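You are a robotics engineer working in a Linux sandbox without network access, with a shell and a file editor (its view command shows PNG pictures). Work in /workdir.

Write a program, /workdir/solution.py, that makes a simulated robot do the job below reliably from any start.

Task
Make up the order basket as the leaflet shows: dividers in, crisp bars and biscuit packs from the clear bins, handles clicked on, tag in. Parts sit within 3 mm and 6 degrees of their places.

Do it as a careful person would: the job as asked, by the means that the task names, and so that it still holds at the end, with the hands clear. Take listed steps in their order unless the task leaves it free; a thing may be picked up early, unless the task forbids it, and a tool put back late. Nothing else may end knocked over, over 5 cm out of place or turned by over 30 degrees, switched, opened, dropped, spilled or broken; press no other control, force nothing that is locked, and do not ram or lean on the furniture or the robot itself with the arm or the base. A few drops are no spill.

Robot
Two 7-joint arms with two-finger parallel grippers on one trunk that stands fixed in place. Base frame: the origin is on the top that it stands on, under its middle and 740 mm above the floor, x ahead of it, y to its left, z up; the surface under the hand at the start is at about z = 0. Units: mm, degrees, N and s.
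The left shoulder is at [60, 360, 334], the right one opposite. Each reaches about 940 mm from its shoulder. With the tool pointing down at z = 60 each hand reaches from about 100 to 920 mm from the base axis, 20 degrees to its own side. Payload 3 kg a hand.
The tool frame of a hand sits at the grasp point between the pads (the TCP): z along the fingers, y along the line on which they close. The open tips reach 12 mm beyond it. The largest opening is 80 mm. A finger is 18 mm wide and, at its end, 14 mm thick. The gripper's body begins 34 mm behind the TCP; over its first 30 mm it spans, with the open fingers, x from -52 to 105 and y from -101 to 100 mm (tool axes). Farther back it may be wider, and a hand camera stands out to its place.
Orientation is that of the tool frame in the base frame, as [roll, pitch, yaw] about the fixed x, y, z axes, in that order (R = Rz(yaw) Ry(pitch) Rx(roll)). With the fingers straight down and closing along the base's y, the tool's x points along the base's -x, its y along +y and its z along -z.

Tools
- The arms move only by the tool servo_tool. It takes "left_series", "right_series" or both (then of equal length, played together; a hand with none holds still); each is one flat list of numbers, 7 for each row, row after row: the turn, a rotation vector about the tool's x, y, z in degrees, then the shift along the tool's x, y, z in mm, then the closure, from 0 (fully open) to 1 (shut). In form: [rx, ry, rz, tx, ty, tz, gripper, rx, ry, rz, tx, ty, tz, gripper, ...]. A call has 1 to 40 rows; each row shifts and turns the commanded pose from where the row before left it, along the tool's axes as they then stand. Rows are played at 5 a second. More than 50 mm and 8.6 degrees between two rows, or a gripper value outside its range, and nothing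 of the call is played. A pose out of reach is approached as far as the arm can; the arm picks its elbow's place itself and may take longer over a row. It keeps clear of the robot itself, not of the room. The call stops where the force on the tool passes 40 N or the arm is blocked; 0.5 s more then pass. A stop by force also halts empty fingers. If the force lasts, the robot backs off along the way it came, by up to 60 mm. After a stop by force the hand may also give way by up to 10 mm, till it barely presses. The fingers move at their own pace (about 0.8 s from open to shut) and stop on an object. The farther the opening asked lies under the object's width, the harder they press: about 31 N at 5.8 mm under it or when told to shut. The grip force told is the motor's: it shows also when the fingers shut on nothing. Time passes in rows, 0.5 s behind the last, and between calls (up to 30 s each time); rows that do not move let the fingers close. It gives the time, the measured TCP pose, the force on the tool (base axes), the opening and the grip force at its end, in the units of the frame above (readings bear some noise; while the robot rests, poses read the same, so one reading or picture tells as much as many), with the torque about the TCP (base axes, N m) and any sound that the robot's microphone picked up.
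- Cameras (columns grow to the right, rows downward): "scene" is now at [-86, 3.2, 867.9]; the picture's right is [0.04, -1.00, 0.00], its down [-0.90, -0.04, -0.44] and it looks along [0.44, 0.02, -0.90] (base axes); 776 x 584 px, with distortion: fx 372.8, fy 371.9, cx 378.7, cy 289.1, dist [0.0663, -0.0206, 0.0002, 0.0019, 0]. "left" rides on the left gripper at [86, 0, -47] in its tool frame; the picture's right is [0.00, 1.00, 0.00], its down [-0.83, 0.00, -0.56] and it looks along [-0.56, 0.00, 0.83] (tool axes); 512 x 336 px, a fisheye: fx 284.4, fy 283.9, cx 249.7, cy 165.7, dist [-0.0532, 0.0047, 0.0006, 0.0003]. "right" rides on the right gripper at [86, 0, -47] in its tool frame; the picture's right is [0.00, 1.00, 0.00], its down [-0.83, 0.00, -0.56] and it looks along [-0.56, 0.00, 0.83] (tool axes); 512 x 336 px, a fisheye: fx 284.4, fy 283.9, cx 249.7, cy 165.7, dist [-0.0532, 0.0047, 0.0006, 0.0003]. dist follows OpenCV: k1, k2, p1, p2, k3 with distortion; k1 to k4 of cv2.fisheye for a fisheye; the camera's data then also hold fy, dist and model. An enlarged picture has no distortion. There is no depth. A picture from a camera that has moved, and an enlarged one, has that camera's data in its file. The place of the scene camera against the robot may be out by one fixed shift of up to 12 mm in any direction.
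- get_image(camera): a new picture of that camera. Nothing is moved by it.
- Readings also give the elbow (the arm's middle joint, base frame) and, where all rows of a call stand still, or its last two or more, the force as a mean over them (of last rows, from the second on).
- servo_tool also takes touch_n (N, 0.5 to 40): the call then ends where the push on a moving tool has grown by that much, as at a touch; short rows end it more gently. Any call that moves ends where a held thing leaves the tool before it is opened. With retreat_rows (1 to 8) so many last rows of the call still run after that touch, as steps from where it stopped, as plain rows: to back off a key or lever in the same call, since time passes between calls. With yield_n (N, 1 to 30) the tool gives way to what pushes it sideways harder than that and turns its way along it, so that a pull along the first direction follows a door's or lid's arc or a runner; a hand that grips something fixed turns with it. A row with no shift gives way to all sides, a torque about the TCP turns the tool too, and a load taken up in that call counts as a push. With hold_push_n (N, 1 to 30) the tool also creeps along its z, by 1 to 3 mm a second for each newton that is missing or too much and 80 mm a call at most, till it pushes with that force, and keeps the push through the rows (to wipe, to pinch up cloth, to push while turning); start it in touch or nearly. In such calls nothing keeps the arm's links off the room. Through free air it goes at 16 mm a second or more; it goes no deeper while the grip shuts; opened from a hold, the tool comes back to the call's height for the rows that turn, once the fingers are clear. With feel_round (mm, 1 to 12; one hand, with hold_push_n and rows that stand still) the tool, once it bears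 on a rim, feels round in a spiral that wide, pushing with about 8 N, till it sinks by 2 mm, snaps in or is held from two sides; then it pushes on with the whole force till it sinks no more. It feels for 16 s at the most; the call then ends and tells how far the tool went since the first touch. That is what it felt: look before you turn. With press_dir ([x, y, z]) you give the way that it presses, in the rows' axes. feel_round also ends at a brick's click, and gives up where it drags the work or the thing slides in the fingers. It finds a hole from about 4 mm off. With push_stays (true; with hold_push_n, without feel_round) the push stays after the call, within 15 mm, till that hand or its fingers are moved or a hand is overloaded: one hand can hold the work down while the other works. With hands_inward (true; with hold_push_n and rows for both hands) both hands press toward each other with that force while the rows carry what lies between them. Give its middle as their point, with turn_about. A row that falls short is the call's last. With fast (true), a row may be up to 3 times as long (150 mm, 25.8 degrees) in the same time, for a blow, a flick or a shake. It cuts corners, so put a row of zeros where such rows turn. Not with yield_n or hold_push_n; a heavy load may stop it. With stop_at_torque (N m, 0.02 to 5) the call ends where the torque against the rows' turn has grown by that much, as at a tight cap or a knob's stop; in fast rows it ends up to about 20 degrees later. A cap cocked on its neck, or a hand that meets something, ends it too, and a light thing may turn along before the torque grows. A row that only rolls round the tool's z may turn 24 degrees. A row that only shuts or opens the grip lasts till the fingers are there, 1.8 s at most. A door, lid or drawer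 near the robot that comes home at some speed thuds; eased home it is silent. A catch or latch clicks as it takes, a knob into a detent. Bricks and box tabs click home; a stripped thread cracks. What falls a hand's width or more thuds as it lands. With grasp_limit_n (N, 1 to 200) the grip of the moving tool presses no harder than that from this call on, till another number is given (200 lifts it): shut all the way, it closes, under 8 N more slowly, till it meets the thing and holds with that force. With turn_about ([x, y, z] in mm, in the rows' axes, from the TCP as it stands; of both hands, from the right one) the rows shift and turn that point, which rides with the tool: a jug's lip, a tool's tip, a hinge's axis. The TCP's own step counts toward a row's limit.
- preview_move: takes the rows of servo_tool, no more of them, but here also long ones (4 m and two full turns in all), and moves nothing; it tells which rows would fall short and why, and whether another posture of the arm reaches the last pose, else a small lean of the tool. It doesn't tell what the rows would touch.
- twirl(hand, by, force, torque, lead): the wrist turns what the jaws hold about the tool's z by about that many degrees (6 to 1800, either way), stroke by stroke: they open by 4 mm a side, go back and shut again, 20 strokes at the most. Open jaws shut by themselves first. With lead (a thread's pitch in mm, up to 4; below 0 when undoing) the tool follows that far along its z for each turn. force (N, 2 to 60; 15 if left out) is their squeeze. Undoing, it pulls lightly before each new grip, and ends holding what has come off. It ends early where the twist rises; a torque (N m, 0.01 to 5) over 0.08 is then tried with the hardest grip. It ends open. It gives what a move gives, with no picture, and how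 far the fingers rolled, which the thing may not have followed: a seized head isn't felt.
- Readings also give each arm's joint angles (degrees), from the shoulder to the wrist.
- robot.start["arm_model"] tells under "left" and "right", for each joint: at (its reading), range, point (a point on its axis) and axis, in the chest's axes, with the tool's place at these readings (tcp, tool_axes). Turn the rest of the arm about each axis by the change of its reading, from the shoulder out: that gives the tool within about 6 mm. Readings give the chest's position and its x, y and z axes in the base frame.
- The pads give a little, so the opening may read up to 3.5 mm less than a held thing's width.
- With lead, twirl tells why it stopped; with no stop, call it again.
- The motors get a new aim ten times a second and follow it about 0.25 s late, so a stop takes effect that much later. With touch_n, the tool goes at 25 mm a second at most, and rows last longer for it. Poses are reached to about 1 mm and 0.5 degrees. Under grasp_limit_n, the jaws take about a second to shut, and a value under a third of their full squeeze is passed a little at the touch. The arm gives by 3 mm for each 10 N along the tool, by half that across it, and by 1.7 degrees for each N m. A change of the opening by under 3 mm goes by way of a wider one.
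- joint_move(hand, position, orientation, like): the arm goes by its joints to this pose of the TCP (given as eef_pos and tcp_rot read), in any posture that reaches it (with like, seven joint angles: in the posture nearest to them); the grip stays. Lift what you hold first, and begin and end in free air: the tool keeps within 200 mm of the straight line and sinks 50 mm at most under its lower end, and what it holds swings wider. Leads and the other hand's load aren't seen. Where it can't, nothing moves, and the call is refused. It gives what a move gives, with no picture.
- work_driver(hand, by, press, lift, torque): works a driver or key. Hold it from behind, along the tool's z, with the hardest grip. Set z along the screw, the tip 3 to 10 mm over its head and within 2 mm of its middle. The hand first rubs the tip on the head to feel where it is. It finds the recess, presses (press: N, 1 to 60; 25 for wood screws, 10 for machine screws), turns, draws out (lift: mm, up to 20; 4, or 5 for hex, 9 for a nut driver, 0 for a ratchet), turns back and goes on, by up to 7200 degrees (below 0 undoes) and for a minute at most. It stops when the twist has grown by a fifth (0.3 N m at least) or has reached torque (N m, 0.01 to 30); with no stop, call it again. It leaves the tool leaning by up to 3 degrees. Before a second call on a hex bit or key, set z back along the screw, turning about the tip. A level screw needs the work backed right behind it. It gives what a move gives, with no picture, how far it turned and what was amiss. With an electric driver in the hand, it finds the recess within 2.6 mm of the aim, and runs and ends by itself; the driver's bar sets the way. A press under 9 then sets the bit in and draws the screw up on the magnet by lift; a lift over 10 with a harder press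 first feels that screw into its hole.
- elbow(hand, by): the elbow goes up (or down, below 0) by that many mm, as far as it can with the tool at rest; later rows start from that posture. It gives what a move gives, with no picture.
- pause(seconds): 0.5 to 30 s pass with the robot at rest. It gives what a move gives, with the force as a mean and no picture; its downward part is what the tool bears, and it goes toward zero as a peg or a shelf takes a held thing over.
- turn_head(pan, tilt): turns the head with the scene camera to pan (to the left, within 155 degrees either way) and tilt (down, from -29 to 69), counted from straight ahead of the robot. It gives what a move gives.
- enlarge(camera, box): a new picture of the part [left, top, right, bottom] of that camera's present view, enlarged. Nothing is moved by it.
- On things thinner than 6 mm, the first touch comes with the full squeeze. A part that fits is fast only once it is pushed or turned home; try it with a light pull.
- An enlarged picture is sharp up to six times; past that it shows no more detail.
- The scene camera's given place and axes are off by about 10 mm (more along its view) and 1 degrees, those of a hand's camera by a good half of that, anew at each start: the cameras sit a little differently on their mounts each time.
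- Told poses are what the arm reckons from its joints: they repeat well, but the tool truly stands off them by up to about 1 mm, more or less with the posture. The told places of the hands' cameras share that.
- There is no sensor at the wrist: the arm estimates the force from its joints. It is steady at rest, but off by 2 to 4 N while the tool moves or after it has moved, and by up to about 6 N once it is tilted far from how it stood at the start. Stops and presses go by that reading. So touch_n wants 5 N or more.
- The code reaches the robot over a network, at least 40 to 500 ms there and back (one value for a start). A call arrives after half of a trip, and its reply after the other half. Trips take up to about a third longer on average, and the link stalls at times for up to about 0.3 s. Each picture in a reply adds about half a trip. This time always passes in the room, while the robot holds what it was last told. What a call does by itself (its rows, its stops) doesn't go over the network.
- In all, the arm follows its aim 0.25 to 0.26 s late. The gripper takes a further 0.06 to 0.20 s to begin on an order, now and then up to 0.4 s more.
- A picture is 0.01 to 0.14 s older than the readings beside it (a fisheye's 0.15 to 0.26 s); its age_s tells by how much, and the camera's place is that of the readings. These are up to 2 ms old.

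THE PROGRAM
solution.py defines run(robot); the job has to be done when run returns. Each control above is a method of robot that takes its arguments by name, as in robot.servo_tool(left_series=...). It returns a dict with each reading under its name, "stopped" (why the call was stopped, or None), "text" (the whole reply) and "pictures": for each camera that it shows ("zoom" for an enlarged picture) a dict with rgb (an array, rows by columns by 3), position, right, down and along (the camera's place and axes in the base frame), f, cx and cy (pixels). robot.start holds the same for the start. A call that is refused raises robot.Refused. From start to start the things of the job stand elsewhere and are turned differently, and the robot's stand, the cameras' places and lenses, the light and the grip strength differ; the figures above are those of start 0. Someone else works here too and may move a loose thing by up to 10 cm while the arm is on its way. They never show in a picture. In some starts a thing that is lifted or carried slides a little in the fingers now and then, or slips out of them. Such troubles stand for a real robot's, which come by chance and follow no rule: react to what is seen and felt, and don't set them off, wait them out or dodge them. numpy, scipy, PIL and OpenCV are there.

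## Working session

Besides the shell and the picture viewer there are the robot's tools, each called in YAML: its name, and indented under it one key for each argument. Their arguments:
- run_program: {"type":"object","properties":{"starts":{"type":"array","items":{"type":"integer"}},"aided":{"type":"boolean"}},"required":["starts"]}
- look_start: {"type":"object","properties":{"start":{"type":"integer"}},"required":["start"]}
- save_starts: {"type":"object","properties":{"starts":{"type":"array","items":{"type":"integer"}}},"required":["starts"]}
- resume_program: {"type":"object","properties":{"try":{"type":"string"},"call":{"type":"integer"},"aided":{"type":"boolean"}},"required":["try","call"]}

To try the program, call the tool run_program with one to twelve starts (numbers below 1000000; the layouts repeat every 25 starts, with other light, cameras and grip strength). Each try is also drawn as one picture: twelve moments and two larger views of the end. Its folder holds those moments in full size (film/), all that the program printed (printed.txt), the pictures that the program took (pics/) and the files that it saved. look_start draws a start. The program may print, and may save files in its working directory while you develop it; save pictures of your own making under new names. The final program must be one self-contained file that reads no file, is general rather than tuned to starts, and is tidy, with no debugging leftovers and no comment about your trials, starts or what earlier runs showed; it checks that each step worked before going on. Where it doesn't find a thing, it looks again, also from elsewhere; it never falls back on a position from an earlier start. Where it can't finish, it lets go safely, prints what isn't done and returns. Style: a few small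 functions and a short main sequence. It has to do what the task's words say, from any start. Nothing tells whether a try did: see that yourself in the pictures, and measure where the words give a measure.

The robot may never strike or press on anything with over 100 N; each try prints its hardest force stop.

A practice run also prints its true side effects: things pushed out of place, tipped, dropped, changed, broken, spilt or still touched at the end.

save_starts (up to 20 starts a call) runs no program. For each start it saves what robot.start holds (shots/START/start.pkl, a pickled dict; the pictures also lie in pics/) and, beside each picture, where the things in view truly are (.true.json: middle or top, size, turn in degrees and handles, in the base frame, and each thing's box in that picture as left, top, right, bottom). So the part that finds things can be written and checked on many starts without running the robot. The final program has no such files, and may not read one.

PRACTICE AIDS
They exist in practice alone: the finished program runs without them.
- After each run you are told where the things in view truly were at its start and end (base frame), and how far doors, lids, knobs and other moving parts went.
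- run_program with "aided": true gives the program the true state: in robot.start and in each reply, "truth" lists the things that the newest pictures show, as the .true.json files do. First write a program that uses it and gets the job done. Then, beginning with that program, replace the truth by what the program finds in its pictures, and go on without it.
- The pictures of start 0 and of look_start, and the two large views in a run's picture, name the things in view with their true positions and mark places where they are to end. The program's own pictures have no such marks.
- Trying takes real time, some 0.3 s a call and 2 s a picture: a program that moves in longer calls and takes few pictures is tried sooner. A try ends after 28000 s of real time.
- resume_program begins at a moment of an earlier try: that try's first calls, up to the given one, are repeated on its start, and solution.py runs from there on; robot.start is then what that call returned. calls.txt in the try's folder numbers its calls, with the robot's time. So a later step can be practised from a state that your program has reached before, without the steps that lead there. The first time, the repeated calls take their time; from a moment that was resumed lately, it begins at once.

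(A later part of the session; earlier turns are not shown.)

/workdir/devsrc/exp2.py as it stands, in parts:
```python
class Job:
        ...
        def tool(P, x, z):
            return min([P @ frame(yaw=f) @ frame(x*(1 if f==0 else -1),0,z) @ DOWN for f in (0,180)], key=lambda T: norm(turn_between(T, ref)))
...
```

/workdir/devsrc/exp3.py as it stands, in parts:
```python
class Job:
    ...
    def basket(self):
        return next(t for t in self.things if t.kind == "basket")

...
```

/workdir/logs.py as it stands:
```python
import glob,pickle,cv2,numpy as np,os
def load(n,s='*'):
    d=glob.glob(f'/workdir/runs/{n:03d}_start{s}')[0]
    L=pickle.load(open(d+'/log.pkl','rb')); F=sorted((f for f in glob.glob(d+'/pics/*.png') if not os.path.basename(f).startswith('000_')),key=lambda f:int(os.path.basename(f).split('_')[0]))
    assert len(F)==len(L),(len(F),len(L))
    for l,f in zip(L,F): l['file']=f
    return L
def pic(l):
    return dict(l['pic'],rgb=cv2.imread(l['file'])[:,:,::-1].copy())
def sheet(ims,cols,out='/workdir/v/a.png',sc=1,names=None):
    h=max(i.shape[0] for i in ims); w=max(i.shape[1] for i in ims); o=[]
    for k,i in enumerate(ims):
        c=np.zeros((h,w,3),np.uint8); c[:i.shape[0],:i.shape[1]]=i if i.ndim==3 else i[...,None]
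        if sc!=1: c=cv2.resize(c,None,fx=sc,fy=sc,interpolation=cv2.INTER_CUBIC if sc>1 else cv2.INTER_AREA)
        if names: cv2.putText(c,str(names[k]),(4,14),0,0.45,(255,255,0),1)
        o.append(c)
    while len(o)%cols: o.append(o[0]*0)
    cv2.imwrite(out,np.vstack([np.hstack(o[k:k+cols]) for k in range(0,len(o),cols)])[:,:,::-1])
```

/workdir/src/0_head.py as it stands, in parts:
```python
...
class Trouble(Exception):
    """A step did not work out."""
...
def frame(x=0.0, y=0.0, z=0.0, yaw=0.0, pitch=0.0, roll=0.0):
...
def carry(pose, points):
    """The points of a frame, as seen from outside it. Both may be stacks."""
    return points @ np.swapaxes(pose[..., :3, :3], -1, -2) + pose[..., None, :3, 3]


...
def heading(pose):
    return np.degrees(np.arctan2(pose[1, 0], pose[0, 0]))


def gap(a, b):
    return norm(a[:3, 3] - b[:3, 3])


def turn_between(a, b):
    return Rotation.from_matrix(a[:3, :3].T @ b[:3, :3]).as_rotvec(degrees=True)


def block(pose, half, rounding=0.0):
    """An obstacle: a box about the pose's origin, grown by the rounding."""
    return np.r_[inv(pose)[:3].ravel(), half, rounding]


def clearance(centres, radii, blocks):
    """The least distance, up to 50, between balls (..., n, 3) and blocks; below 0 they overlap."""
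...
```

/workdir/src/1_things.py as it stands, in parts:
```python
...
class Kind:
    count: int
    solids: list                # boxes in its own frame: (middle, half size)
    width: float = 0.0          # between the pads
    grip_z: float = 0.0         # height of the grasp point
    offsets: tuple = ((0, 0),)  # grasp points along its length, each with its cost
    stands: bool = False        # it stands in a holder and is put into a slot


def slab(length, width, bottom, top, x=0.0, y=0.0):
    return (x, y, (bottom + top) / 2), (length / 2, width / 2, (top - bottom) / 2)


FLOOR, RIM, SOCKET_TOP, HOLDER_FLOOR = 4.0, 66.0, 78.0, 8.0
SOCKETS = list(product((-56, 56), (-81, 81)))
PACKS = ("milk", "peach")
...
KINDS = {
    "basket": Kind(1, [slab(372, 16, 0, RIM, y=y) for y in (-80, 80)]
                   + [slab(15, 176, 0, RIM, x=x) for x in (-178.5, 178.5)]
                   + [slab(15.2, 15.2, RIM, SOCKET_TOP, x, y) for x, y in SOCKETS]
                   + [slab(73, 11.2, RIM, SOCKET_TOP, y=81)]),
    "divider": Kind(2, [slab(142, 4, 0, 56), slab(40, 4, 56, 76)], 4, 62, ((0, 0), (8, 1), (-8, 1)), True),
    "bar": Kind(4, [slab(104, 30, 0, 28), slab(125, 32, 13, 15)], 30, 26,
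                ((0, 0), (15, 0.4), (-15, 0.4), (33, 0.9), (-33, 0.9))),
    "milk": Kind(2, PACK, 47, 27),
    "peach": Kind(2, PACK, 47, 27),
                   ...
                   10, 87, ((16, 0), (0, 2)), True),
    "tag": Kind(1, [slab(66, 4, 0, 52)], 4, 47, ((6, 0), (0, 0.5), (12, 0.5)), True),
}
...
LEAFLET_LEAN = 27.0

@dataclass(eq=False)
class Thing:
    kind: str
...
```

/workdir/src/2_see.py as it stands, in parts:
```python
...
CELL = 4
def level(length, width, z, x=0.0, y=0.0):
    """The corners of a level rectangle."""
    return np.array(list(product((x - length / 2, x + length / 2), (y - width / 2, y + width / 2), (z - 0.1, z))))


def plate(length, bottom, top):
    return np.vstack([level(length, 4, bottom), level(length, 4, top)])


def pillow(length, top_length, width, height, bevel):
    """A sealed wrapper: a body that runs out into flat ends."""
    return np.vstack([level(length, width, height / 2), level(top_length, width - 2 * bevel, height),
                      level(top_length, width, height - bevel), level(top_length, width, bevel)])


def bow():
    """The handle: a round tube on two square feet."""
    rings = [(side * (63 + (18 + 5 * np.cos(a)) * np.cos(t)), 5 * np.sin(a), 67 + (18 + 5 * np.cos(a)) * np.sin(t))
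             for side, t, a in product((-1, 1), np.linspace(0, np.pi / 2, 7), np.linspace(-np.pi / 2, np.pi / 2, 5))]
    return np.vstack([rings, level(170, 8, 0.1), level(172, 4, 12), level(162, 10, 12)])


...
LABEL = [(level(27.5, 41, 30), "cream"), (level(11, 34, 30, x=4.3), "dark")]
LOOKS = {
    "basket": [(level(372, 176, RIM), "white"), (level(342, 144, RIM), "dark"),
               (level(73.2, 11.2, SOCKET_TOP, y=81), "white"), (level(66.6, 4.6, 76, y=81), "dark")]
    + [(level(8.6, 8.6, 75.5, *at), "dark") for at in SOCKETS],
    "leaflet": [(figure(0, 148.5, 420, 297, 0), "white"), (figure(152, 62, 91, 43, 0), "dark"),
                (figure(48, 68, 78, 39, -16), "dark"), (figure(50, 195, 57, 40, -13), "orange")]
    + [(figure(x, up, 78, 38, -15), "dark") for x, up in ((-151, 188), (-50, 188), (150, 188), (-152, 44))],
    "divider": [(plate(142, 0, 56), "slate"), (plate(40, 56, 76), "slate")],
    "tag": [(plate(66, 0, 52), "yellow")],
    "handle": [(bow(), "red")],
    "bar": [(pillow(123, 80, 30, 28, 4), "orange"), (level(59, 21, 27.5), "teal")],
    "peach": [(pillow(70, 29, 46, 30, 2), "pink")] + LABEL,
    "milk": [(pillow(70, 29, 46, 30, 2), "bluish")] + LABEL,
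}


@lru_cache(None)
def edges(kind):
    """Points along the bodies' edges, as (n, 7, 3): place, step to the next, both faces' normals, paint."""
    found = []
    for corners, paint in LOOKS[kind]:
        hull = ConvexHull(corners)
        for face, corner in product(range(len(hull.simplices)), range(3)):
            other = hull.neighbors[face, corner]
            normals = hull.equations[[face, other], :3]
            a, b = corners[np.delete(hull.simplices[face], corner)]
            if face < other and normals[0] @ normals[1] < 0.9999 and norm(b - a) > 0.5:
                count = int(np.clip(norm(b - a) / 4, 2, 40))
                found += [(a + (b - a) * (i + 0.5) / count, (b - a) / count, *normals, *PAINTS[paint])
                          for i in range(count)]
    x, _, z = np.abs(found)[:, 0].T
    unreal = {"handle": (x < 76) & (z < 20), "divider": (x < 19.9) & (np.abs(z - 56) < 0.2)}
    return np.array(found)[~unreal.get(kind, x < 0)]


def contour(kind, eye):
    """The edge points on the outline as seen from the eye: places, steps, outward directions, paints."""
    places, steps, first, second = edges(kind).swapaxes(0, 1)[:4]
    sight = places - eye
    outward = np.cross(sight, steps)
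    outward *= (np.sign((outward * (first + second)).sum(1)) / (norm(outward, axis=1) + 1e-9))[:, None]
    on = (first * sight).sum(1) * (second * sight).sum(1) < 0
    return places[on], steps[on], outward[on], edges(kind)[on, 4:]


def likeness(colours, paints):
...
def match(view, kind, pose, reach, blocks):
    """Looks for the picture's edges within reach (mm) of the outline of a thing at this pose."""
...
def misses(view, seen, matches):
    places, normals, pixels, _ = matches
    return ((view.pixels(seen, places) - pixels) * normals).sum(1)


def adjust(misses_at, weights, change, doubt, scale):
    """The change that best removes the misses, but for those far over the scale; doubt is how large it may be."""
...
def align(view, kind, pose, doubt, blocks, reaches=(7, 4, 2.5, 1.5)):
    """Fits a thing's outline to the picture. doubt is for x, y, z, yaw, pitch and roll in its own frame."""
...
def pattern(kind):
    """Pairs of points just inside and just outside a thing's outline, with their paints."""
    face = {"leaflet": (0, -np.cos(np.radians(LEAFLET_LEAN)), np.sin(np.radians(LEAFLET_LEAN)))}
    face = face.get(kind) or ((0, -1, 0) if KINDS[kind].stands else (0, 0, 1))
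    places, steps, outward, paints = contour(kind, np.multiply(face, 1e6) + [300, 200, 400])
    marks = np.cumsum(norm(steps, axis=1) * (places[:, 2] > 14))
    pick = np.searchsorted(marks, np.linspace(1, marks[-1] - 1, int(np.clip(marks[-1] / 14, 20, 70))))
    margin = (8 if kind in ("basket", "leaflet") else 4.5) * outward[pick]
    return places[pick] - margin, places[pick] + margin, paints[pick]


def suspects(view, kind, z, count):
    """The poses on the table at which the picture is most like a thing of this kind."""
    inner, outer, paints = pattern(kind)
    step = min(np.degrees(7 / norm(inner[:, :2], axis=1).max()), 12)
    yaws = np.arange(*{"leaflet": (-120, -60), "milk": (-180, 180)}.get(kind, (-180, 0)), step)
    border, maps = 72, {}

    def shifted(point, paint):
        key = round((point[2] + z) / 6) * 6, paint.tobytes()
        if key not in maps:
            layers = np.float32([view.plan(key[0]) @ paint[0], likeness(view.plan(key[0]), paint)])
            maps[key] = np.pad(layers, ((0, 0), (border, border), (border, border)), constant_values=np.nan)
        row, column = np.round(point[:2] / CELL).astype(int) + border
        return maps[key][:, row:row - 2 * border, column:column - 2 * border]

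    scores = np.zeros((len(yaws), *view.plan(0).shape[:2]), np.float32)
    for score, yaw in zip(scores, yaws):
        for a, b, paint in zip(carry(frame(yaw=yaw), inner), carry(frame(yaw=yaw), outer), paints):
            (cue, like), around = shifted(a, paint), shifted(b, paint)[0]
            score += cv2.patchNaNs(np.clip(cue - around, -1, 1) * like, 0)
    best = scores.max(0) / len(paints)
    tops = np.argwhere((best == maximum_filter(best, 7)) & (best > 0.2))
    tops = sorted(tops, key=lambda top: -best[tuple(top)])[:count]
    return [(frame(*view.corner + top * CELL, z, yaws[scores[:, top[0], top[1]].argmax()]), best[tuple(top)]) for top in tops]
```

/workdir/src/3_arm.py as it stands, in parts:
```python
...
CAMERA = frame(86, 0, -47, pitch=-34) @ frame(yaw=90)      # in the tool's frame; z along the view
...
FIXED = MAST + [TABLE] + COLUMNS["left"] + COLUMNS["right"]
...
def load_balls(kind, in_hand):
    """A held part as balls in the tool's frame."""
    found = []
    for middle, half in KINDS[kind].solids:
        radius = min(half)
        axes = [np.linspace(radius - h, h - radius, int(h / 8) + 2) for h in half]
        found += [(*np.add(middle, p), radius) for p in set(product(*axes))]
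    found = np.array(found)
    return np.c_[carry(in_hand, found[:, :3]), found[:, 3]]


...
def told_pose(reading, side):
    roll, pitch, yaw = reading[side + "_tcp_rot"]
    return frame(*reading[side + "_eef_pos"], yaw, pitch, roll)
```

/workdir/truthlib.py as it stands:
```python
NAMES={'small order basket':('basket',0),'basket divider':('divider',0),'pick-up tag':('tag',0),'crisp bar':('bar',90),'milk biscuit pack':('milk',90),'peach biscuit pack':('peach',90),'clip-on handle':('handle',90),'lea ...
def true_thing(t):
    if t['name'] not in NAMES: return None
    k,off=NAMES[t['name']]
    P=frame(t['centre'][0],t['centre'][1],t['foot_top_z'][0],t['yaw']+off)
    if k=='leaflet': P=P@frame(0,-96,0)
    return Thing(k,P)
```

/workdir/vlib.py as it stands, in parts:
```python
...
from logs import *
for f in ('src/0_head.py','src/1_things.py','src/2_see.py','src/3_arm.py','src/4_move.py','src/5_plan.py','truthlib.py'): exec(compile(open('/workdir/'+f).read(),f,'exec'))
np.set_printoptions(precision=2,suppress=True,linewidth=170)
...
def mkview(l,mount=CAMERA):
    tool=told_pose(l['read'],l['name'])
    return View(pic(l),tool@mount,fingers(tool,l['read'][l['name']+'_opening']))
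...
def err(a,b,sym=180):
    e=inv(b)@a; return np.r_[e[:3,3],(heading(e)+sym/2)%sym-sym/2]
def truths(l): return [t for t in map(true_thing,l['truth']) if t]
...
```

View /workdir/v/a.png

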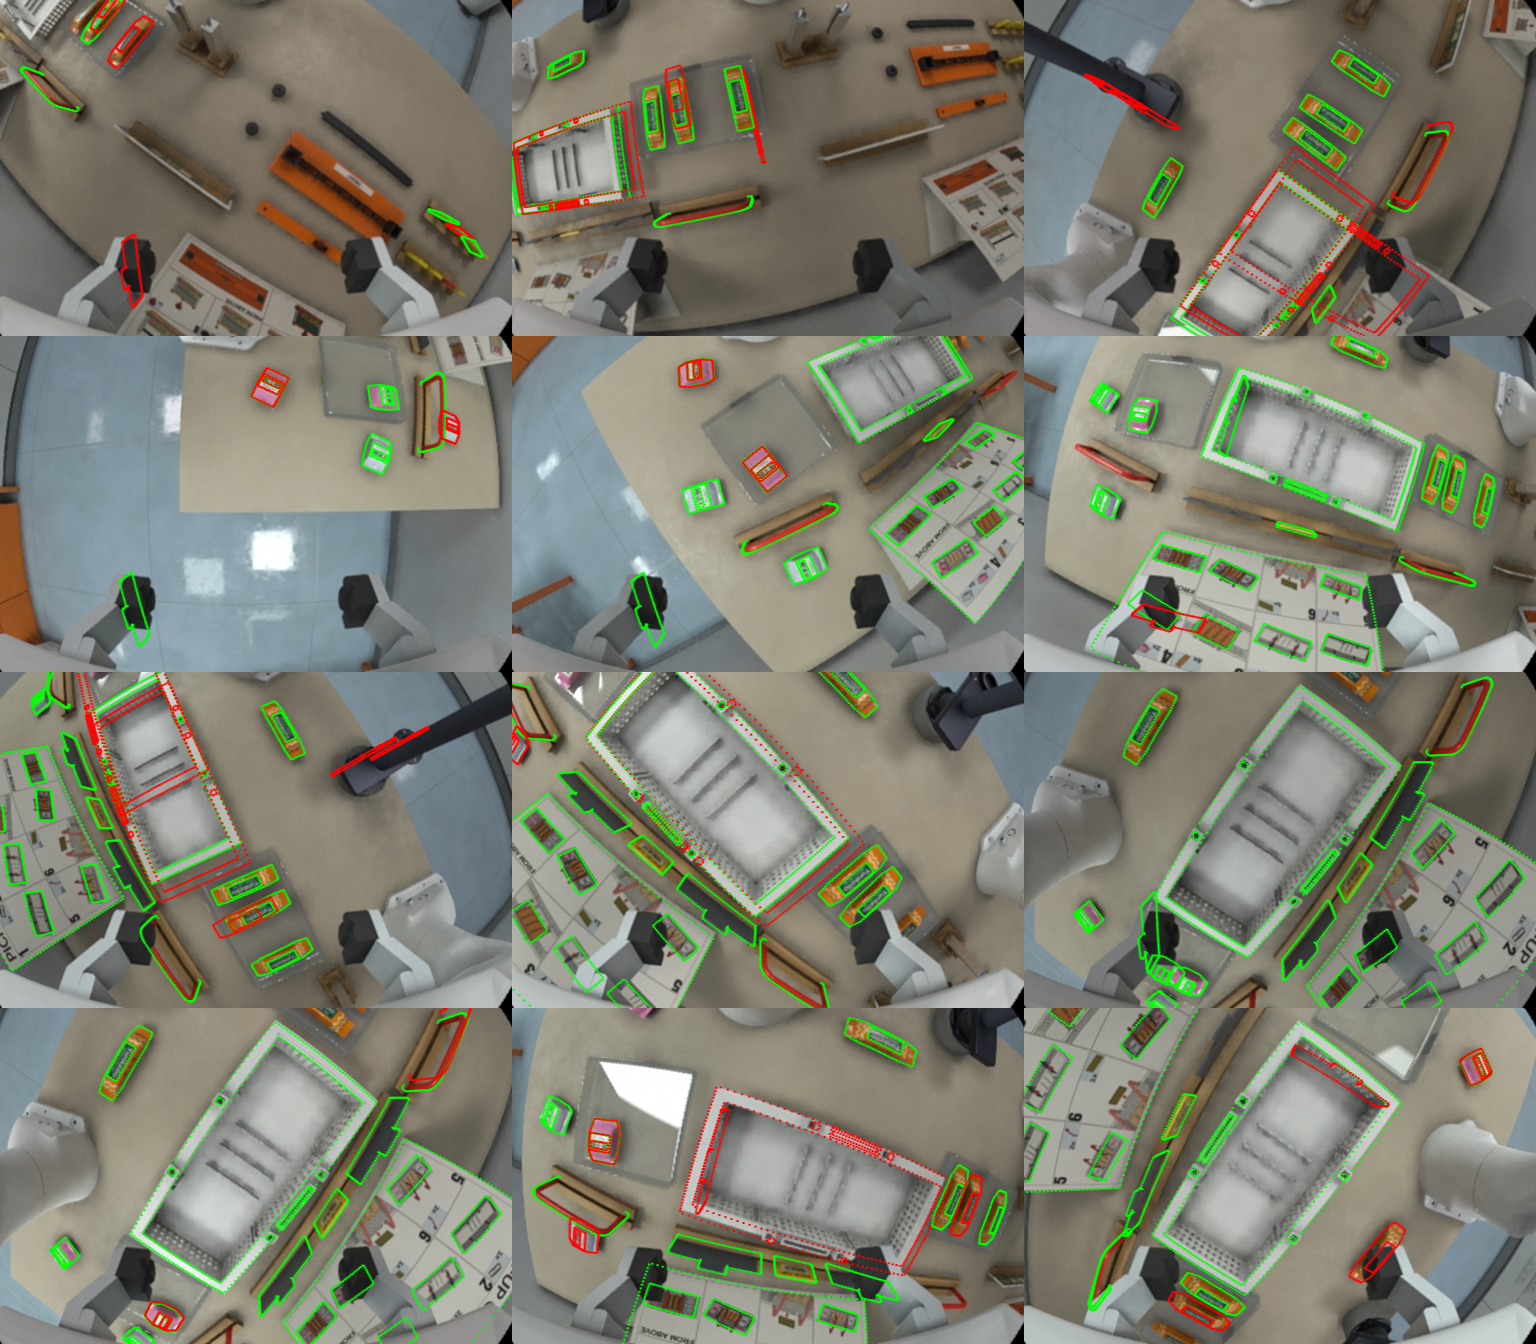

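```bash
cd /workdir; python3 - <<'E'
import re
s=open('src/2_see.py').read()
s=s.replace('''    x, _, z = np.abs(found)[:, 0].T
    unreal = {"handle": (x < 76) & (z < 20), "divider": (x < 19.9) & (np.abs(z - 56) < 0.2)}
    return np.array(found)[~unreal.get(kind, x < 0)]''','''    x, y, z = np.array(found)[:, 0].T
    covered = {"handle": (abs(x) < 76) & (z < 20), "divider": (abs(x) < 19.9) & (abs(z - 56) < 0.2),
               "basket": (z < 70) & ((abs(abs(x) - 56) < 14) | (abs(x) < 56) & (y > 0))}
    return np.array(found)[~covered.get(kind, z < -1)]''')
s=s.replace('''    return [(frame(*view.corner + top * CELL, z, yaws[scores[:, top[0], top[1]].argmax()]), best[tuple(top)]) for top in tops]''',
'''    return [frame(*view.corner + top * CELL, z, yaws[scores[:, top[0], top[1]].argmax()]) for top in tops]''')
s=s.replace('''def suspects(view, kind, z, count):''','''def suspects(view, kind):''')
s=s.replace('''    inner, outer, paints = pattern(kind)
''','''    (inner, outer, paints), z = pattern(kind), KINDS[kind].rests_at
''')
s=s.replace('[:count]','[:KINDS[kind].count + 3]')
s=s.replace('''    face = {"leaflet": (0, -np.cos(np.radians(LEAFLET_LEAN)), np.sin(np.radians(LEAFLET_LEAN)))}
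    face = face.get(kind) or ((0, -1, 0) if KINDS[kind].stands else (0, 0, 1))
    places, steps, outward, paints = contour(kind, np.multiply(face, 1e6) + [300, 200, 400])
''','''    lean = LEAFLET_LEAN if kind == "leaflet" else 0 if KINDS[kind].stands else 90
    places, steps, outward, paints = contour(kind, (frame(roll=-lean) @ [300, -1e6, 400, 1])[:3])
''')
a=s.index('    "divider": [(plate'); b=s.index('}\n\n\n@lru_cache(None)\ndef edges')
s=s[:a]+'''    "handle": [(bow(), "red")],
    "bar": [(pillow(123, 80, 30, 28, 4), "orange"), (level(59, 21, 27.5), "teal")],
    "peach": [(pillow(70, 29, 46, 30, 2), "pink")] + LABEL,
    "milk": [(pillow(70, 29, 46, 30, 2), "bluish")] + LABEL,
    "tag": [(plate(66, 0, 52), "yellow")],
    "divider": [(plate(142, 0, 56), "slate"), (plate(40, 56, 76), "slate")],
'''+s[b:]
s+='''

RESTING = (10, 10, 1.5, 5, 0.3, 0.3)
ROUGHLY = (10, 10, 10, 5, 1, 1)


def sight(view, thing, blocks, doubt=RESTING, **options):
    """Aligns a thing with the picture; a pack's print may lie either way round."""
    return max((align(view, thing.kind, thing.pose @ frame(yaw=flip), doubt, blocks + thing.holder(), **options)
                for flip in ((0, 180) if thing.kind in PACKS else (0,))), key=lambda seen: seen.support)


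def weigh(views, thing, blocks):
    """The thing as the views have it, with their votes for or against it."""
    votes, best = 0.0, (0, thing.pose)
    for view in views:
        if match(view, thing.kind, thing.pose, 1, blocks + thing.holder()).shown > 0.3:
            seen = sight(view, thing, blocks)
            weight = seen.shown ** 2 * min(1, 450 / gap(view.pose, thing.pose)) ** 2
            support = seen.support if gap(seen.pose, thing.pose) < 15 else 0
            votes += weight * (max(support, 0.35) - 0.55)
            best = max(best, (weight * (support - 0.55), seen.pose), key=lambda entry: entry[0])
    return Thing(thing.kind, frame(*best[1][:2, 3], KINDS[thing.kind].rests_at, heading(best[1])), votes)


def find(views, kind, blocks, doubt=RESTING):
    """The things of a kind that the views show, the surest first; none of them lies in a block."""
    sightings = [sight(view, Thing(kind, pose @ frame(yaw=flip)), blocks, doubt, reaches=(10, 6, 3.5, 2))
                 for view in views for pose in suspects(view, kind) for flip in (0, 180)[:1 + (kind == "basket")]]
    poses = []
    for seen in sorted(sightings, key=lambda seen: -seen.support * seen.shown ** 0.5):
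        known = any(gap(seen.pose, pose) < 10 and norm(turn_between(seen.pose, pose)) < 10 for pose in poses)
        if seen.support > 0.55 and seen.shown > 0.35 and not known:
            poses.append(seen.pose)
    found = []
    for thing in sorted((weigh(views, Thing(kind, pose), blocks) for pose in poses), key=lambda thing: -thing.votes):
        if thing.votes > 0.04 and not thing.overlaps(blocks + [b for other in found for b in other.blocks()]):
            found.append(thing)
    return found


def calibrate(views, tools, basket):
    """The camera's place on the hand, from views of the basket taken at these poses of the tool."""
    matches = [align(view, "basket", basket, ROUGHLY, [], (20, 14, 9, 6, 4, 2.5, 1.5)) for view in views]
    good = [(view, tool, seen.matches) for view, tool, seen in zip(views, tools, matches)
            if seen.support > 0.65 and seen.shown > 0.5]
    if len(good) < 3:
        raise Trouble("too few good views of the basket")
    flat = frame(*basket[:2, 3], 0, heading(basket))

    def misses_at(change):
        mount, placed = CAMERA @ frame(*change[:6]), flat @ frame(*change[6:8], 0, change[8])
        return np.concatenate([misses(view, inv(tool @ mount) @ placed, found) for view, tool, found in good])

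    change = np.zeros(9)
    for scale in (30, 3, 0.7):
        change = adjust(misses_at, np.concatenate([found[3] for *_, found in good]), change,
                        (8, 8, 8, 1, 1, 1, 30, 30, 10), scale)
    if np.median(np.abs(misses_at(change))) > 0.7:
        raise Trouble("the views of the basket do not agree")
    return CAMERA @ frame(*change[:6]), flat @ frame(*change[6:8], 0, change[8]), np.median(np.abs(misses_at(change))), change, [round(m.support,2) for m in matches]
'''
open('src/2_see.py','w').write(s)
s=open('src/1_things.py').read()
s=s.replace('''    width: float = 0.0 ''','''    rests_at: float = 0.0       # height of its foot on the table, in a bin or in its holder
    width: float = 0.0 ''')
s=s.replace('FLOOR, RIM, SOCKET_TOP, HOLDER_FLOOR = 4.0, 66.0, 78.0, 8.0','FLOOR, RIM, SOCKET_TOP = 4.0, 66.0, 78.0')
s=s.replace('slab(40, 4, 56, 76)], 4,','slab(40, 4, 56, 76)], 8, 4,').replace('slab(125, 32, 13, 15)], 30,','slab(125, 32, 13, 15)], 2, 30,').replace('PACK, 47, 27','PACK, 2, 47, 27').replace('                   10, 87,','                   8, 10, 87,').replace('slab(66, 4, 0, 52)], 4,','slab(66, 4, 0, 52)], 8, 4,')
s=s.replace('''    "divider": Kind(2''','''    "leaflet": Kind(1, [slab(420, 60, 0, 297, y=30)]),
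    "divider": Kind(2''')
a=s.index('@dataclass(eq=False)\nclass Thing')
s=s[:a]+'''@lru_cache(None)
def kind_balls(kind):
    """A thing as balls (x, y, z, radius) in its own frame."""
    found = []
    for middle, half in KINDS[kind].solids:
        radius = min(half)
        axes = [np.linspace(radius - h, h - radius, int(h / 8) + 2) for h in half]
        found += [(*np.add(middle, point), radius) for point in set(product(*axes))]
    return np.array(found)


@dataclass(eq=False)
class Thing:
    kind: str
    pose: np.ndarray
    votes: float = 0.0          # how sure the pictures are of it

    def blocks(self):
        pose = self.pose @ frame(roll=-LEAFLET_LEAN) if self.kind == "leaflet" else self.pose
        return [block(pose @ frame(*middle), half) for middle, half in KINDS[self.kind].solids] + self.holder()

    def holder(self):
        in_holder = KINDS[self.kind].stands and abs(self.pose[2, 3] - KINDS[self.kind].rests_at) < 2.5
        return [block(self.pose @ frame(z=2), (KINDS[self.kind].solids[0][1][0] + 12, 22, 10))] if in_holder else []

    def overlaps(self, blocks):
        balls = kind_balls(self.kind)
        return self.kind != "leaflet" and clearance(carry(self.pose, balls[:, :3]), 0, blocks) < 0
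'''
open('src/1_things.py','w').write(s)
s=open('src/3_arm.py').read()
a=s.index('    found = []\n    for middle, half in KINDS'); b=s.index('    return np.c_[carry(in_hand')
s=s[:a]+'    found = kind_balls(kind)\n'+s[b:]
open('src/3_arm.py','w').write(s)
s=open('truthlib.py').read().replace(",'grooved post':('post',0)","")
open('truthlib.py','w').write(s)
E
cat > t9.py <<'E'
from vlib import *
for s in map(int,sys.argv[1:]):
    L=load(13,s)[1:]; T=[]
    for l in L:
        for t in truths(l):
            if not any(o.kind==t.kind and gap(o.pose,t.pose)<10 for o in T): T.append(t)
    B=[t for t in T if t.kind=='basket'][0]
    t0=time.time(); b=find([mkview(l) for l in L if l['tag']=='survey'],'basket',FIXED[:2],ROUGHLY); print(s,'basket',[(err(x.pose,B.pose,360),x.votes) for x in b],time.time()-t0)
    M={}
    for side in('left','right'):
        C=[l for l in L if l['name']==side and l['tag']=='calib']
        try: M[side],bp,*r=calibrate([mkview(l) for l in C],[told_pose(l['read'],side) for l in C],b[0].pose); print(side,err(bp,B.pose),*r)
        except Trouble as e: print(side,e)
    V=[mkview(l,M[l['name']]) for l in L if l['name'] in M and l['tag']!='again']; W=[]
    for kind in LOOKS:
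        t0=time.time(); F=find(V,kind,FIXED+[b for w in W for b in w.blocks()]); W+=F
        for f in F:
            n=min([t for t in T if t.kind==kind],key=lambda t:gap(t.pose,f.pose)); print('  ',kind,'%.2f'%f.votes,err(f.pose,n.pose) if gap(n.pose,f.pose)<30 else ('GHOST',f.pose[:2,3]))
        print('      %.1fs'%(time.time()-t0),['MISSED %s'%t.pose[:2,3] for t in T if t.kind==kind and not any(gap(t.pose,f.pose)<30 for f in F)])
E
python3 t9.py 9 20 & python3 t9.py 13 16 > o.txt; wait; cat o.txt
```

```text
9 basket [(array([ 8.85, -1.02,  0.  ,  0.47]), np.float64(0.382182094435954))] 11.733645677566528
left [-0.2   0.23  0.    0.19] 0.32183487658653576 [  2.54   2.42 -11.14   0.26  -0.35  -0.49  -9.04   1.32  -0.28] [np.float64(0.89), np.float64(0.9), np.float64(0.87), np.float64(0.83)]
right [-0.51  0.16  0.    0.21] 0.30029839016124726 [  0.65   2.58 -13.01   0.23   0.76  -0.19  -9.35   1.25  -0.26] [np.float64(0.83), np.float64(0.82), np.float64(0.81), np.float64(0.88)]
   basket 2.87 [-0.23  0.41  0.    0.13]
      23.9s []
   leaflet 0.38 [ 2.61 -0.72  0.   -0.15]
      18.0s []
   handle 1.53 [-0.26 -0.92  0.   -0.52]
   handle 1.17 [ 0.02  0.58  0.   -0.05]
      5.2s []
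   bar 2.40 [ 0.56  1.19 -2.    0.25]
   bar 1.68 [-0.28  0.41 -2.   -0.02]
   bar 1.38 [-1.52  0.44  2.    0.45]
   bar 1.15 [-0.83 -0.83 -2.    0.45]
      4.4s []
   peach 0.96 [-0.3  -0.37 -2.   -2.71]
   peach 0.72 [-0.77  0.85  2.   -0.99]
      4.5s []
   milk 0.73 [-0.71 -0.06  2.   -0.12]
   milk 0.51 [ 1.   -2.57  2.    0.79]
      6.1s []
   tag 1.45 [-0.15 -0.36  0.   -0.94]
      1.8s []
   divider 1.03 [ 0.25  0.05  0.   -0.29]
   divider 0.86 [-0.03 -0.45  0.   -0.23]
   divider 0.08 ('GHOST', array([ 325.87, -362.02]))
      3.5s []
20 basket [(array([5.6 , 2.03, 0.  , 0.08]), np.float64(0.968371759661683))] 12.433866739273071
left [0.05 0.16 0.   0.46] 0.21086186008366992 [ 1.28 -5.22  0.84 -0.44  0.66 -0.05 -5.56 -1.87  0.38] [np.float64(0.88), np.float64(0.88), np.float64(0.77), np.float64(0.8)]
right [-0.17  0.05  0.    0.48] 0.28509063782228206 [-1.34  2.09  6.93 -0.33  0.67 -0.1  -5.77 -1.97  0.4 ] [np.float64(0.74), np.float64(0.74), np.float64(0.74), np.float64(0.87)]
   basket 2.69 [-0.29  0.27  0.    0.59]
      22.6s []
   leaflet 0.27 [ 2.94 -4.69  0.    0.82]
   leaflet 0.16 [1.64 0.92 0.   1.07]
      13.4s []
   handle 1.76 [ 0.52 -0.75  0.    0.24]
   handle 1.22 [-0.81 -1.27  0.    0.58]
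      4.4s []
   bar 1.91 [0.12 0.18 2.   0.07]
   bar 1.78 [ 1.57 -0.25  2.    0.82]
   bar 1.63 [-0.57 -0.76 -2.    0.03]
   bar 0.54 [-0.15  0.18  2.    0.33]
      4.2s []
   peach 1.77 [2.81 1.67 2.   0.69]
   peach 1.31 [-1.65  4.79  2.   -0.1 ]
      3.4s []
   milk 2.46 [-0.91 -2.36  2.   -0.03]
   milk 0.70 [-1.61 -2.15 -2.    0.19]
      4.3s []
   tag 1.51 [-0.77 -0.03  0.    0.34]
      2.3s []
   divider 1.19 [0.35 0.12 0.   0.12]
   divider 1.03 [0.09 0.14 0.   0.06]
      3.4s []
13 basket [(array([13.67, -6.17,  0.  ,  0.27]), np.float64(0.15389563912636176))] 10.823082208633423
left too few good views of the basket
right [-0.32  0.08  0.    0.12] 0.22171636372287548 [ -0.39   3.8    2.88   0.24   0.73  -1.12 -13.96   6.31  -0.16] [np.float64(0.82), np.float64(0.56), np.float64(0.83), np.float64(0.9)]
   basket 1.52 [-0.59  0.09  0.    0.16]
      10.4s []
   leaflet 0.35 [-1.9   0.09  0.    0.66]
      10.3s ['MISSED [577. 585.]']
   handle 0.63 [ 2.66 -0.77  0.    0.86]
   handle 0.26 [4.14 1.49 0.   0.33]
      2.9s []
   bar 1.32 [-0.77  0.63 -2.    0.27]
   bar 0.84 [ 0.32 -0.19 -2.    0.33]
   bar 0.72 [ 0.23 -0.01 -2.    0.37]
   bar 0.53 [-2.51 -0.71  2.    0.49]
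      2.3s []
   peach 0.46 [ 0.92 -2.57  2.    0.48]
   peach 0.30 [ 0.89 -3.89  2.    1.75]
      2.1s []
   milk 0.81 [ 1.01 -0.   -2.   -0.61]
   milk 0.41 [-1.66 -2.95  2.    1.68]
      3.1s []
   tag 0.56 [-0.33 -0.54  0.   -0.14]
      1.3s []
   divider 0.57 [ 0.23 -0.23  0.    0.25]
   divider 0.48 [-1.45 -0.18  0.    0.29]
      2.2s []
16 basket [(array([12.39, -1.55,  0.  , -0.49]), np.float64(0.144717946019271))] 10.254895687103271
left too few good views of the basket
right [-0.13 -0.37  0.   -0.07] 0.21965755187922165 [  7.95   1.34  -9.8   -0.35   0.39  -0.48 -12.53   1.07   0.42] [np.float64(0.81), np.float64(0.86), np.float64(0.8), np.float64(0.9)]
   basket 1.62 [-0.33 -0.28  0.    0.  ]
      11.7s []
   leaflet 0.46 [ 0.88 -0.52  0.    0.19]
      9.0s ['MISSED [527. 635.]']
   handle 0.59 [-2.4   0.4   0.    0.41]
   handle 0.55 [-2.63 -0.68  0.    0.01]
      2.6s []
   bar 1.05 [ 0.93 -1.4  -2.   -0.48]
   bar 0.68 [ 0.94 -1.52 -2.   -0.13]
   bar 0.28 [-1.49  0.67  2.    0.86]
   bar 0.17 [-1.65 -0.9   2.   -0.41]
      2.1s []
   peach 0.73 [-1.33  1.38 -2.   -0.19]
   peach 0.17 [-0.33 -0.96  2.   -0.53]
      2.2s []
   milk 0.24 [-0.69 -0.17 -2.   -1.17]
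   milk 0.19 [0.41 0.14 2.   0.41]
      3.2s []
   tag 0.61 [-0.42  1.05  0.    0.59]
      1.4s []
   divider 0.63 [ 0.06  0.34  0.   -0.07]
   divider 0.53 [ 0.19  0.36  0.   -0.83]
      2.4s []
```

```bash
cd /workdir; cat > t10.py <<'E'
from vlib import *
def told(p):
    T=np.eye(4); T[:3,:3]=Rotation.from_matrix(np.array([p['right'],p['down'],p['along']]).T).as_matrix(); T[:3,3]=p['position']; return T
for s in (9,13,16,20):
    L=load(13,s)
    for a,b in zip(L,L[1:]):
        if b['tag']=='again':
            A,B=[cv2.cvtColor(pic(l)['rgb'],cv2.COLOR_RGB2GRAY)[:230].astype(np.float32) for l in(a,b)]
            w=cv2.findTransformECC(A,B,np.eye(2,3,dtype=np.float32),cv2.MOTION_EUCLIDEAN)[1]
            d=inv(told(a['pic']))@told(b['pic']); e=inv(told_pose(a['read'],a['name'])@CAMERA)@told(a['pic'])
            print(s,'px',w@[256,115,1]-[256,115],'rot',np.degrees(w[1,0]).round(3),'told',d[:3,3],turn_between(np.eye(4),d),'vs tool',e[:3,3],turn_between(np.eye(4),e),a['pic']['age_s'],a['read']['clock'],b['read']['clock'])
E
python3 t10.py; cat runs/012_start7/solution.py | sed -n '/^def run/,/^import pickle/p' | head -90; cat runs/012_start7/printed.txt | cut -c1-200 | head -70
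```

```text
9 px [-0.05 -0.01] rot -0.088 told [-0.09 -0.07  0.09] [-0.01  0.01 -0.05] vs tool [1.67 0.35 0.38] [-0.17 -0.02 -0.11] 0.216 50.3 50.3
9 px [0.03 0.01] rot 0.093 told [-0.09 -0.07  0.09] [-0.01  0.01 -0.02] vs tool [-1.1   1.06  1.15] [-0.24  0.03 -0.2 ] 0.184 71.8 71.8
13 px [-0.01 -0.06] rot 0.066 told [-0.11 -0.08 -0.02] [-0.01  0.01 -0.03] vs tool [ 0.94  0.11 -1.31] [-0.17  0.02 -0.1 ] 0.184 55.5 55.5
16 px [ 0.06 -0.03] rot 0.066 told [0. 0. 0.] [-0.   -0.   -0.02] vs tool [-0.72 -0.08 -1.47] [-0.24  0.   -0.12] 0.238 61.1 61.1
20 px [ 0.02 -0.01] rot 0.061 told [ 0.07 -0.07 -0.02] [-0.01  0.01 -0.03] vs tool [ 0.63  0.49 -1.25] [-0.19  0.01 -0.02] 0.173 52.8 52.8
20 px [-0.04 -0.  ] rot 0.066 told [-0.14  0.06 -0.09] [-0.    0.01 -0.02] vs tool [-1.2   0.89  0.91] [-0.31  0.05 -0.05] 0.217 77.9 77.9
def run(robot):
    job = Job(robot)
    for arm, other in (job.arms, job.arms[::-1]):
        arm.park(job.obstacles() + other.blocks())
    job.look('scene', 'survey')
    for pan in (-150,-100,-50,50,100,150):
        robot.turn_head(pan=pan, tilt=30); robot.get_image(camera='scene')
    robot.turn_head(pan=0, tilt=64)
    for kind, arm, place in (('peach', job.arms[1], frame(126,0,FLOOR)), ('bar', job.arms[0], frame(-56.25,0,FLOOR,90))):
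        thing = max([t for t in job.things if t.kind == kind], key=lambda t: t.pose[0,3])
        plan = plan_carry({arm: 0}, [thing], job.basket.pose @ place, job.obstacles)
        job.pick(plan); job.put(plan, place)
        W = KINDS[kind].width; goal = job.basket.pose @ place
        ref = arm.pose.copy()
        def tool(P, x, z):
            return min([P @ frame(yaw=f) @ frame(x*(1 if f==0 else -1),0,z) @ DOWN for f in (0,180)], key=lambda T: norm(turn_between(T, ref)))
        x, gz = (0, 30.5) if kind == 'peach' else (33, 26)
        trials = [(h,o,f) for h,o,f in ((50,8,10),(50,20,10),(50,8,5),(50,20,30),(30,8,10),(30,4,10))] if kind=='peach' else [(45,8,10),(45,20,10),(45,8,30)]
        for h,o,f in trials:
            res=[]
            for k in range(4):
                T = tool(thing.pose, x, gz)
                arm.grip(W+12); arm.go(raised(T,60)); arm.move(T, speed=60)
                arm.grip(0, grasp_limit_n=f); op=arm.opening
                G = tool(goal, x, gz)
                arm.go(raised(T,20), raised(G,h), speed=80)
                e0 = inv(goal)@arm.pose@inv(T)@thing.pose
                arm.grip(W+o); arm.go(raised(G,120))
                thing.pose = goal.copy()
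                job.look(arm.side,'drop')
                err = inv(goal) @ thing.pose
                res.append((round(err[0,3],1),round(err[1,3],1),round((heading(err)+90)%180-90),thing.tilt))
                if thing.tilt>3: break
            say(kind,h,o,f,op,res)
        # drag on top
        top = 30 if kind=='peach' else 28
        for depth,(dx,dy,dyaw) in zip((1,1,2,2,3,1.5),((0,8,0),(5,-8,0),(0,8,0),(-5,-8,0),(0,8,6),(0,-8,-6)) if kind=='peach' else ((6,0,0),(-6,0,0),(6,2,0),(-6,-2,0),(5,0,0),(-5,0,0))):
            P=thing.pose.copy(); T=tool(P,0,top+12); G=tool(P@frame(dx,dy,0,dyaw),0,top+12)
            arm.grip(0, grasp_limit_n=200); arm.go(raised(T,15)); f0=arm.force; arm.move(raised(T,-depth),speed=15); f1=arm.force; z=arm.pose[2,3]-T[2,3]
            arm.move(raised(G,-depth),speed=10); f2=arm.force
            arm.move(raised(G,10),speed=30); arm.go(raised(G,110))
            b0=job.basket.pose.copy()
            job.look(arm.side,'drag'); err=inv(P)@thing.pose
            say('drag',depth,(dx,dy,dyaw),'got',err[:2,3],heading(err),thing.tilt,'z',z,f1-f0,f2-f0,'basket',gap(b0,job.basket.pose))
        arm.grip(40)
    for kind, place in (ORDER[11],):
        todo = [t for t in job.things if t.kind == kind and t.pose[1,3]>0]
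        plan = plan_carry({job.arms[0]:0}, todo, job.basket.pose @ place, job.obstacles)
        job.pick(plan); job.put(plan, place)


import pickle as _pk, time as _time, traceback as _tb
def run(robot):
    global SPY
    SPY=Spy(robot)
    try: _run(SPY)
    except Exception: _tb.print_exc(); print(_tb.format_exc())
    finally: SPY.save(); say('end; cpu',_time.process_time())
[21 t=36]   hover right [-5.8, 10.1, 2.1, 127.3, -0.3, 42.6, 63.7] asked [-5.4, 10.1, 1.8, 127.3, -0.5, 42.6, 63.8]
[24 t=40]   low err [0.0, -0.3, 0.6] [-0.1, 0.1, 0.1] [-4.7, 31.7, 0.9, 126.3, -0.8, 22.0, 64.0]
[25 t=42]   shut 47.0 10.0 [-1.2, -0.8, 3.2]
[29 t=50]   hover right [99.8, -59.8, -70.4, 161.7, -62.2, 67.3, -10.0] asked [101.6, -64.2, -72.0, 161.2, -64.8, 71.2, -8.2]
[30 t=50]   in hand truth [324.0, -163.0, 185.0] -179.0 0 model [323.9, -162.0, 185.3] -88.8
[32 t=51]   in hand truth [324.0, -163.0, 108.0] -179.0 0 model [324.3, -162.3, 108.0] -89.0
[32 t=51]   clear err [0.1, -0.3, 0.0] [0.1, 0.0, 0.0] [108.1, -53.0, -88.1, 162.0, -75.3, 55.7, -4.8] [-0.1, 0.4, 3.0]
[33 t=56]   low err [-0.3, -0.7, -0.9] [0.2, 0.0, 0.0] [123.9, -53.9, -111.1, 157.2, -93.2, 49.0, 4.4]
[37 t=61]   RESULT peach [2.0, -0.2, 0.0] 0.0 0
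[69 t=103] peach 50 8 10 47.0 [(np.float64(0.0), np.float64(-0.2), 0, 0), (np.float64(1.0), np.float64(-1.2), 0, 0), (np.float64(-1.0), np.float64(-0.2), 0, 0), (np.float64(1.0), np.float64(-0.2), 0, 
[101 t=148] peach 50 20 10 47.0 [(np.float64(-1.0), np.float64(-0.2), 0, 0), (np.float64(0.0), np.float64(-0.2), 0, 0), (np.float64(1.0), np.float64(-1.2), 0, 0), (np.float64(0.1), np.float64(1.8), -1
[133 t=192] peach 50 8 5 47.4 [(np.float64(-1.0), np.float64(-1.2), 0, 0), (np.float64(0.0), np.float64(-0.2), 0, 0), (np.float64(0.0), np.float64(-0.2), 0, 0), (np.float64(-0.0), np.float64(-1.2), 0,
[165 t=233] peach 50 20 30 46.7 [(np.float64(-1.0), np.float64(-0.2), 0, 0), (np.float64(-0.0), np.float64(-1.2), 0, 0), (np.float64(-1.9), np.float64(1.8), 2, 0), (np.float64(-0.0), np.float64(-1.2),
[197 t=275] peach 30 8 10 47.0 [(np.float64(-0.0), np.float64(-1.2), 0, 0), (np.float64(-0.0), np.float64(-1.2), 0, 0), (np.float64(1.0), np.float64(-1.2), 0, 0), (np.float64(-0.0), np.float64(-1.2), 
[229 t=318] peach 30 4 10 47.0 [(np.float64(-1.0), np.float64(-1.2), 0, 0), (np.float64(-0.0), np.float64(-2.2), 0, 0), (np.float64(-0.0), np.float64(-2.2), 0, 0), (np.float64(-0.0), np.float64(-1.2),
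[236 t=328]   moved peach [323.0, -162.0, 4.0] [331.0, -162.0, 4.0] 0
[236 t=328] drag 1 (0, 8, 0) got [0.1, 8.0] -0.0 0 z 0.2 [-2.0, -1.8, 17.2] [-4.9, 0.3, 15.9] basket 0.0
[243 t=339]   moved peach [331.0, -162.0, 4.0] [323.0, -167.0, 4.0] 0
[243 t=339] drag 1 (5, -8, 0) got [4.9, -8.1] -0.0 0 z 0.3 [-3.0, -3.0, 16.6] [4.1, 2.0, 14.8] basket 0.0
[250 t=349]   moved peach [323.0, -167.0, 4.0] [331.0, -167.0, 4.0] 0
[250 t=349] drag 2 (0, 8, 0) got [0.1, 8.0] -0.0 0 z 0.2 [-2.5, -2.3, 21.4] [-3.0, -0.6, 19.6] basket 0.0
[257 t=358]   moved peach [331.0, -167.0, 4.0] [322.0, -162.0, 4.0] 0
[257 t=358] drag 2 (-5, -8, 0) got [-5.2, -8.9] -0.0 0 z 0.3 [-2.3, -3.6, 21.8] [4.5, -3.6, 18.9] basket 0.0
[264 t=368]   moved peach [322.0, -162.0, 4.0] [331.0, -161.0, 4.0] 0
[264 t=368] drag 3 (0, 8, 6) got [-0.8, 9.0] 6.0 0 z 0.3 [-2.8, -4.9, 31.7] [-8.0, -1.0, 30.3] basket 0.0
[271 t=377]   moved peach [331.0, -161.0, 4.0] [322.0, -162.0, 4.0] 0
[271 t=377] drag 1.5 (0, -8, -6) got [-0.1, -9.1] -6.0 0 z 0.3 [-1.8, -4.7, 25.7] [7.5, -0.7, 24.4] basket 0.0
[279 t=398]   hover left [55.6, -66.7, -71.8, 162.6, -65.6, 73.0, -141.8] asked [56.9, -69.9, -72.7, 162.3, -67.6, 76.0, -140.5]
[282 t=403]   low err [-0.3, 0.1, 0.0] [0.0, -0.1, 0.0] [116.4, -21.1, -142.1, 159.4, -73.7, 13.3, -134.3]
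[283 t=405]   shut 29.8 10.1 [0.1, 0.9, 1.0]
[286 t=414]   hover left [47.9, -10.5, 8.6, 153.3, 2.4, 37.2, 55.3] asked [51.4, -10.4, 5.0, 153.3, 1.5, 37.0, 56.0]
[287 t=414]   in hand truth [321.0, 20.0, 184.0] 90.0 0 model [320.8, 20.8, 183.9] -179.2
[289 t=416]   in hand truth [321.0, 20.0, 107.0] 91.0 0 model [321.3, 20.1, 107.1] -179.2
[289 t=416]   clear err [0.3, -0.1, 0.1] [-0.1, -0.0, 0.2] [46.7, 2.3, 9.3, 154.5, -1.2, 23.3, 57.8] [0.0, -0.2, 1.6]
[290 t=420]   low err [0.5, 0.1, 0.4] [-0.1, -0.1, 0.2] [51.5, 19.4, 3.0, 151.9, -7.3, 8.8, 62.4]
[294 t=425]   RESULT bar [-0.0, -0.2, 0.0] 0.0 0
[310 t=446]   moved bar [321.0, 20.2, 4.0] [315.0, 20.0, 4.0] 0
[318 t=456]   moved bar [321.0, 20.2, 4.0] [314.0, 22.0, 4.0] 0
[326 t=466] bar 45 8 10 29.4 [(np.float64(-0.0), np.float64(-0.2), 0, 0), (np.float64(-6.0), np.float64(-0.1), 3, 0), (np.float64(-7.0), np.float64(1.9), 1, 0), (np.float64(2.0), np.float64(0.7), -4, 
[334 t=476]   moved bar [321.0, 20.2, 4.0] [315.0, 23.0, 4.0] 0
[350 t=499]   moved bar [321.0, 20.2, 4.0] [316.0, 30.0, 4.0] 0
[358 t=510] bar 45 20 10 29.4 [(np.float64(-6.0), np.float64(2.9), 5, 0), (np.float64(-2.0), np.float64(-0.2), 0, 0), (np.float64(-4.8), np.float64(9.8), 10, 0), (np.float64(-0.0), np.float64(-0.2), 0
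[366 t=521]   moved bar [321.0, 20.2, 4.0] [315.0, 20.0, 4.0] 0
[374 t=531]   moved bar [321.0, 20.2, 4.0] [317.0, 21.0, 4.0] 0
[382 t=541]   moved bar [321.0, 20.2, 4.0] [315.0, 20.0, 4.0] 0
[390 t=551]   moved bar [321.0, 20.2, 4.0] [315.0, 18.0, 4.0] 0
[390 t=551] bar 45 8 30 29.1 [(np.float64(-6.0), np.float64(-0.1), 4, 0), (np.float64(-4.0), np.float64(0.8), 1, 0), (np.float64(-6.0), np.float64(-0.1), -1, 0), (np.float64(-6.1), np.float64(-2.1), -
[397 t=560]   moved bar [315.0, 18.0, 4.0] [320.0, 18.0, 4.0] 0
[397 t=560] drag 1 (6, 0, 0) got [5.0, 0.1] 0.0 0 z 0.3 [0.9, 1.2, 2.4] [-0.8, 1.3, 1.3] basket 0.0
[404 t=568]   moved bar [320.0, 18.0, 4.0] [314.0, 18.0, 4.0] 0
[404 t=568] drag 1 (-6, 0, 0) got [-6.0, -0.1] 1.0 0 z 0.4 [-1.7, 1.0, 4.4] [1.3, 1.3, 3.3] basket 0.0
[411 t=577]   moved bar [314.0, 18.0, 4.0] [320.0, 20.0, 4.0] 0
[411 t=577] drag 2 (6, 2, 0) got [6.0, 2.0] 0.0 0 z 0.3 [-0.2, 1.2, 9.3] [-2.5, -0.5, 8.7] basket 0.0
[418 t=586]   moved bar [320.0, 20.0, 4.0] [314.0, 18.0, 4.0] 0
[418 t=586] drag 2 (-6, -2, 0) got [-6.0, -2.0] 0.0 0 z 0.5 [-1.2, 2.4, 6.1] [3.4, 1.8, 5.8] basket 0.0
[425 t=595]   moved bar [314.0, 18.0, 4.0] [319.0, 18.0, 4.0] 0
[425 t=595] drag 3 (5, 0, 0) got [5.0, 0.0] 0.0 0 z 0.3 [-0.5, 3.5, 10.4] [-4.0, 1.5, 9.6] basket 0.0
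[432 t=603]   moved bar [319.0, 18.0, 4.0] [315.0, 18.0, 4.0] 0
[432 t=603] drag 1.5 (-5, 0, 0) got [-4.0, 0.0] 0.0 0 z 0.2 [-1.5, 3.2, 9.4] [2.1, 1.2, 7.8] basket 0.0
[435 t=610]   hover left [3.6, -7.6, -0.2, 139.4, 0.0, 48.2, -84.5] asked [1.5, -7.6, 1.9, 139.3, 0.3, 48.3, -84.9]
[438 t=614]   low err [0.3, 0.2, 0.1] [-0.1, 0.0, -0.2] [3.4, 13.5, 0.0, 143.3, 0.0, 23.2, -84.4]
[439 t=615]   shut 9.3 38.4 [0.9, -0.5, 1.5]
[442 t=620]   hover left [31.6, 2.9, 26.9, 127.2, -1.9, 50.3, -119.4] asked [40.1, 2.8, 18.2, 127.0, -1.2, 50.3, -120.0]
[443 t=620]   in hand truth [324.0, -93.0, 215.0] -89.0 0 model [324.1, -93.1, 214.9] 1.0
[445 t=622]   in hand truth [325.0, -93.0, 138.0] -89.0 0 model [325.3, -93.3, 138.0] 1.1
[445 t=622]   clear err [0.2, -0.4, 0.0] [0.1, 0.1, -0.1] [32.3, 11.4, 25.9, 130.1, -7.9, 39.9, -115.1] [1.0, 0.9, 1.1]
   [446 servo_tool t=624] {'stopped': 'stopped in row 6 (left hand): TOUCH', 'heard': 'snap', 'stopped in row 6 (left hand)': 'TOUCH'}
[446 t=624]   touch [-0.1, 0.2, 0.0] [0.7, 1.1, 3.2] 9.3
[447 t=625]   pull [0.0, 0.4, 4.9] [1.2, -0.6, -2.7] 9.3
[448 t=625]   moved bar [315.0, 18.0, 4.0] [314.0, 16.0, 7.0] 1
```

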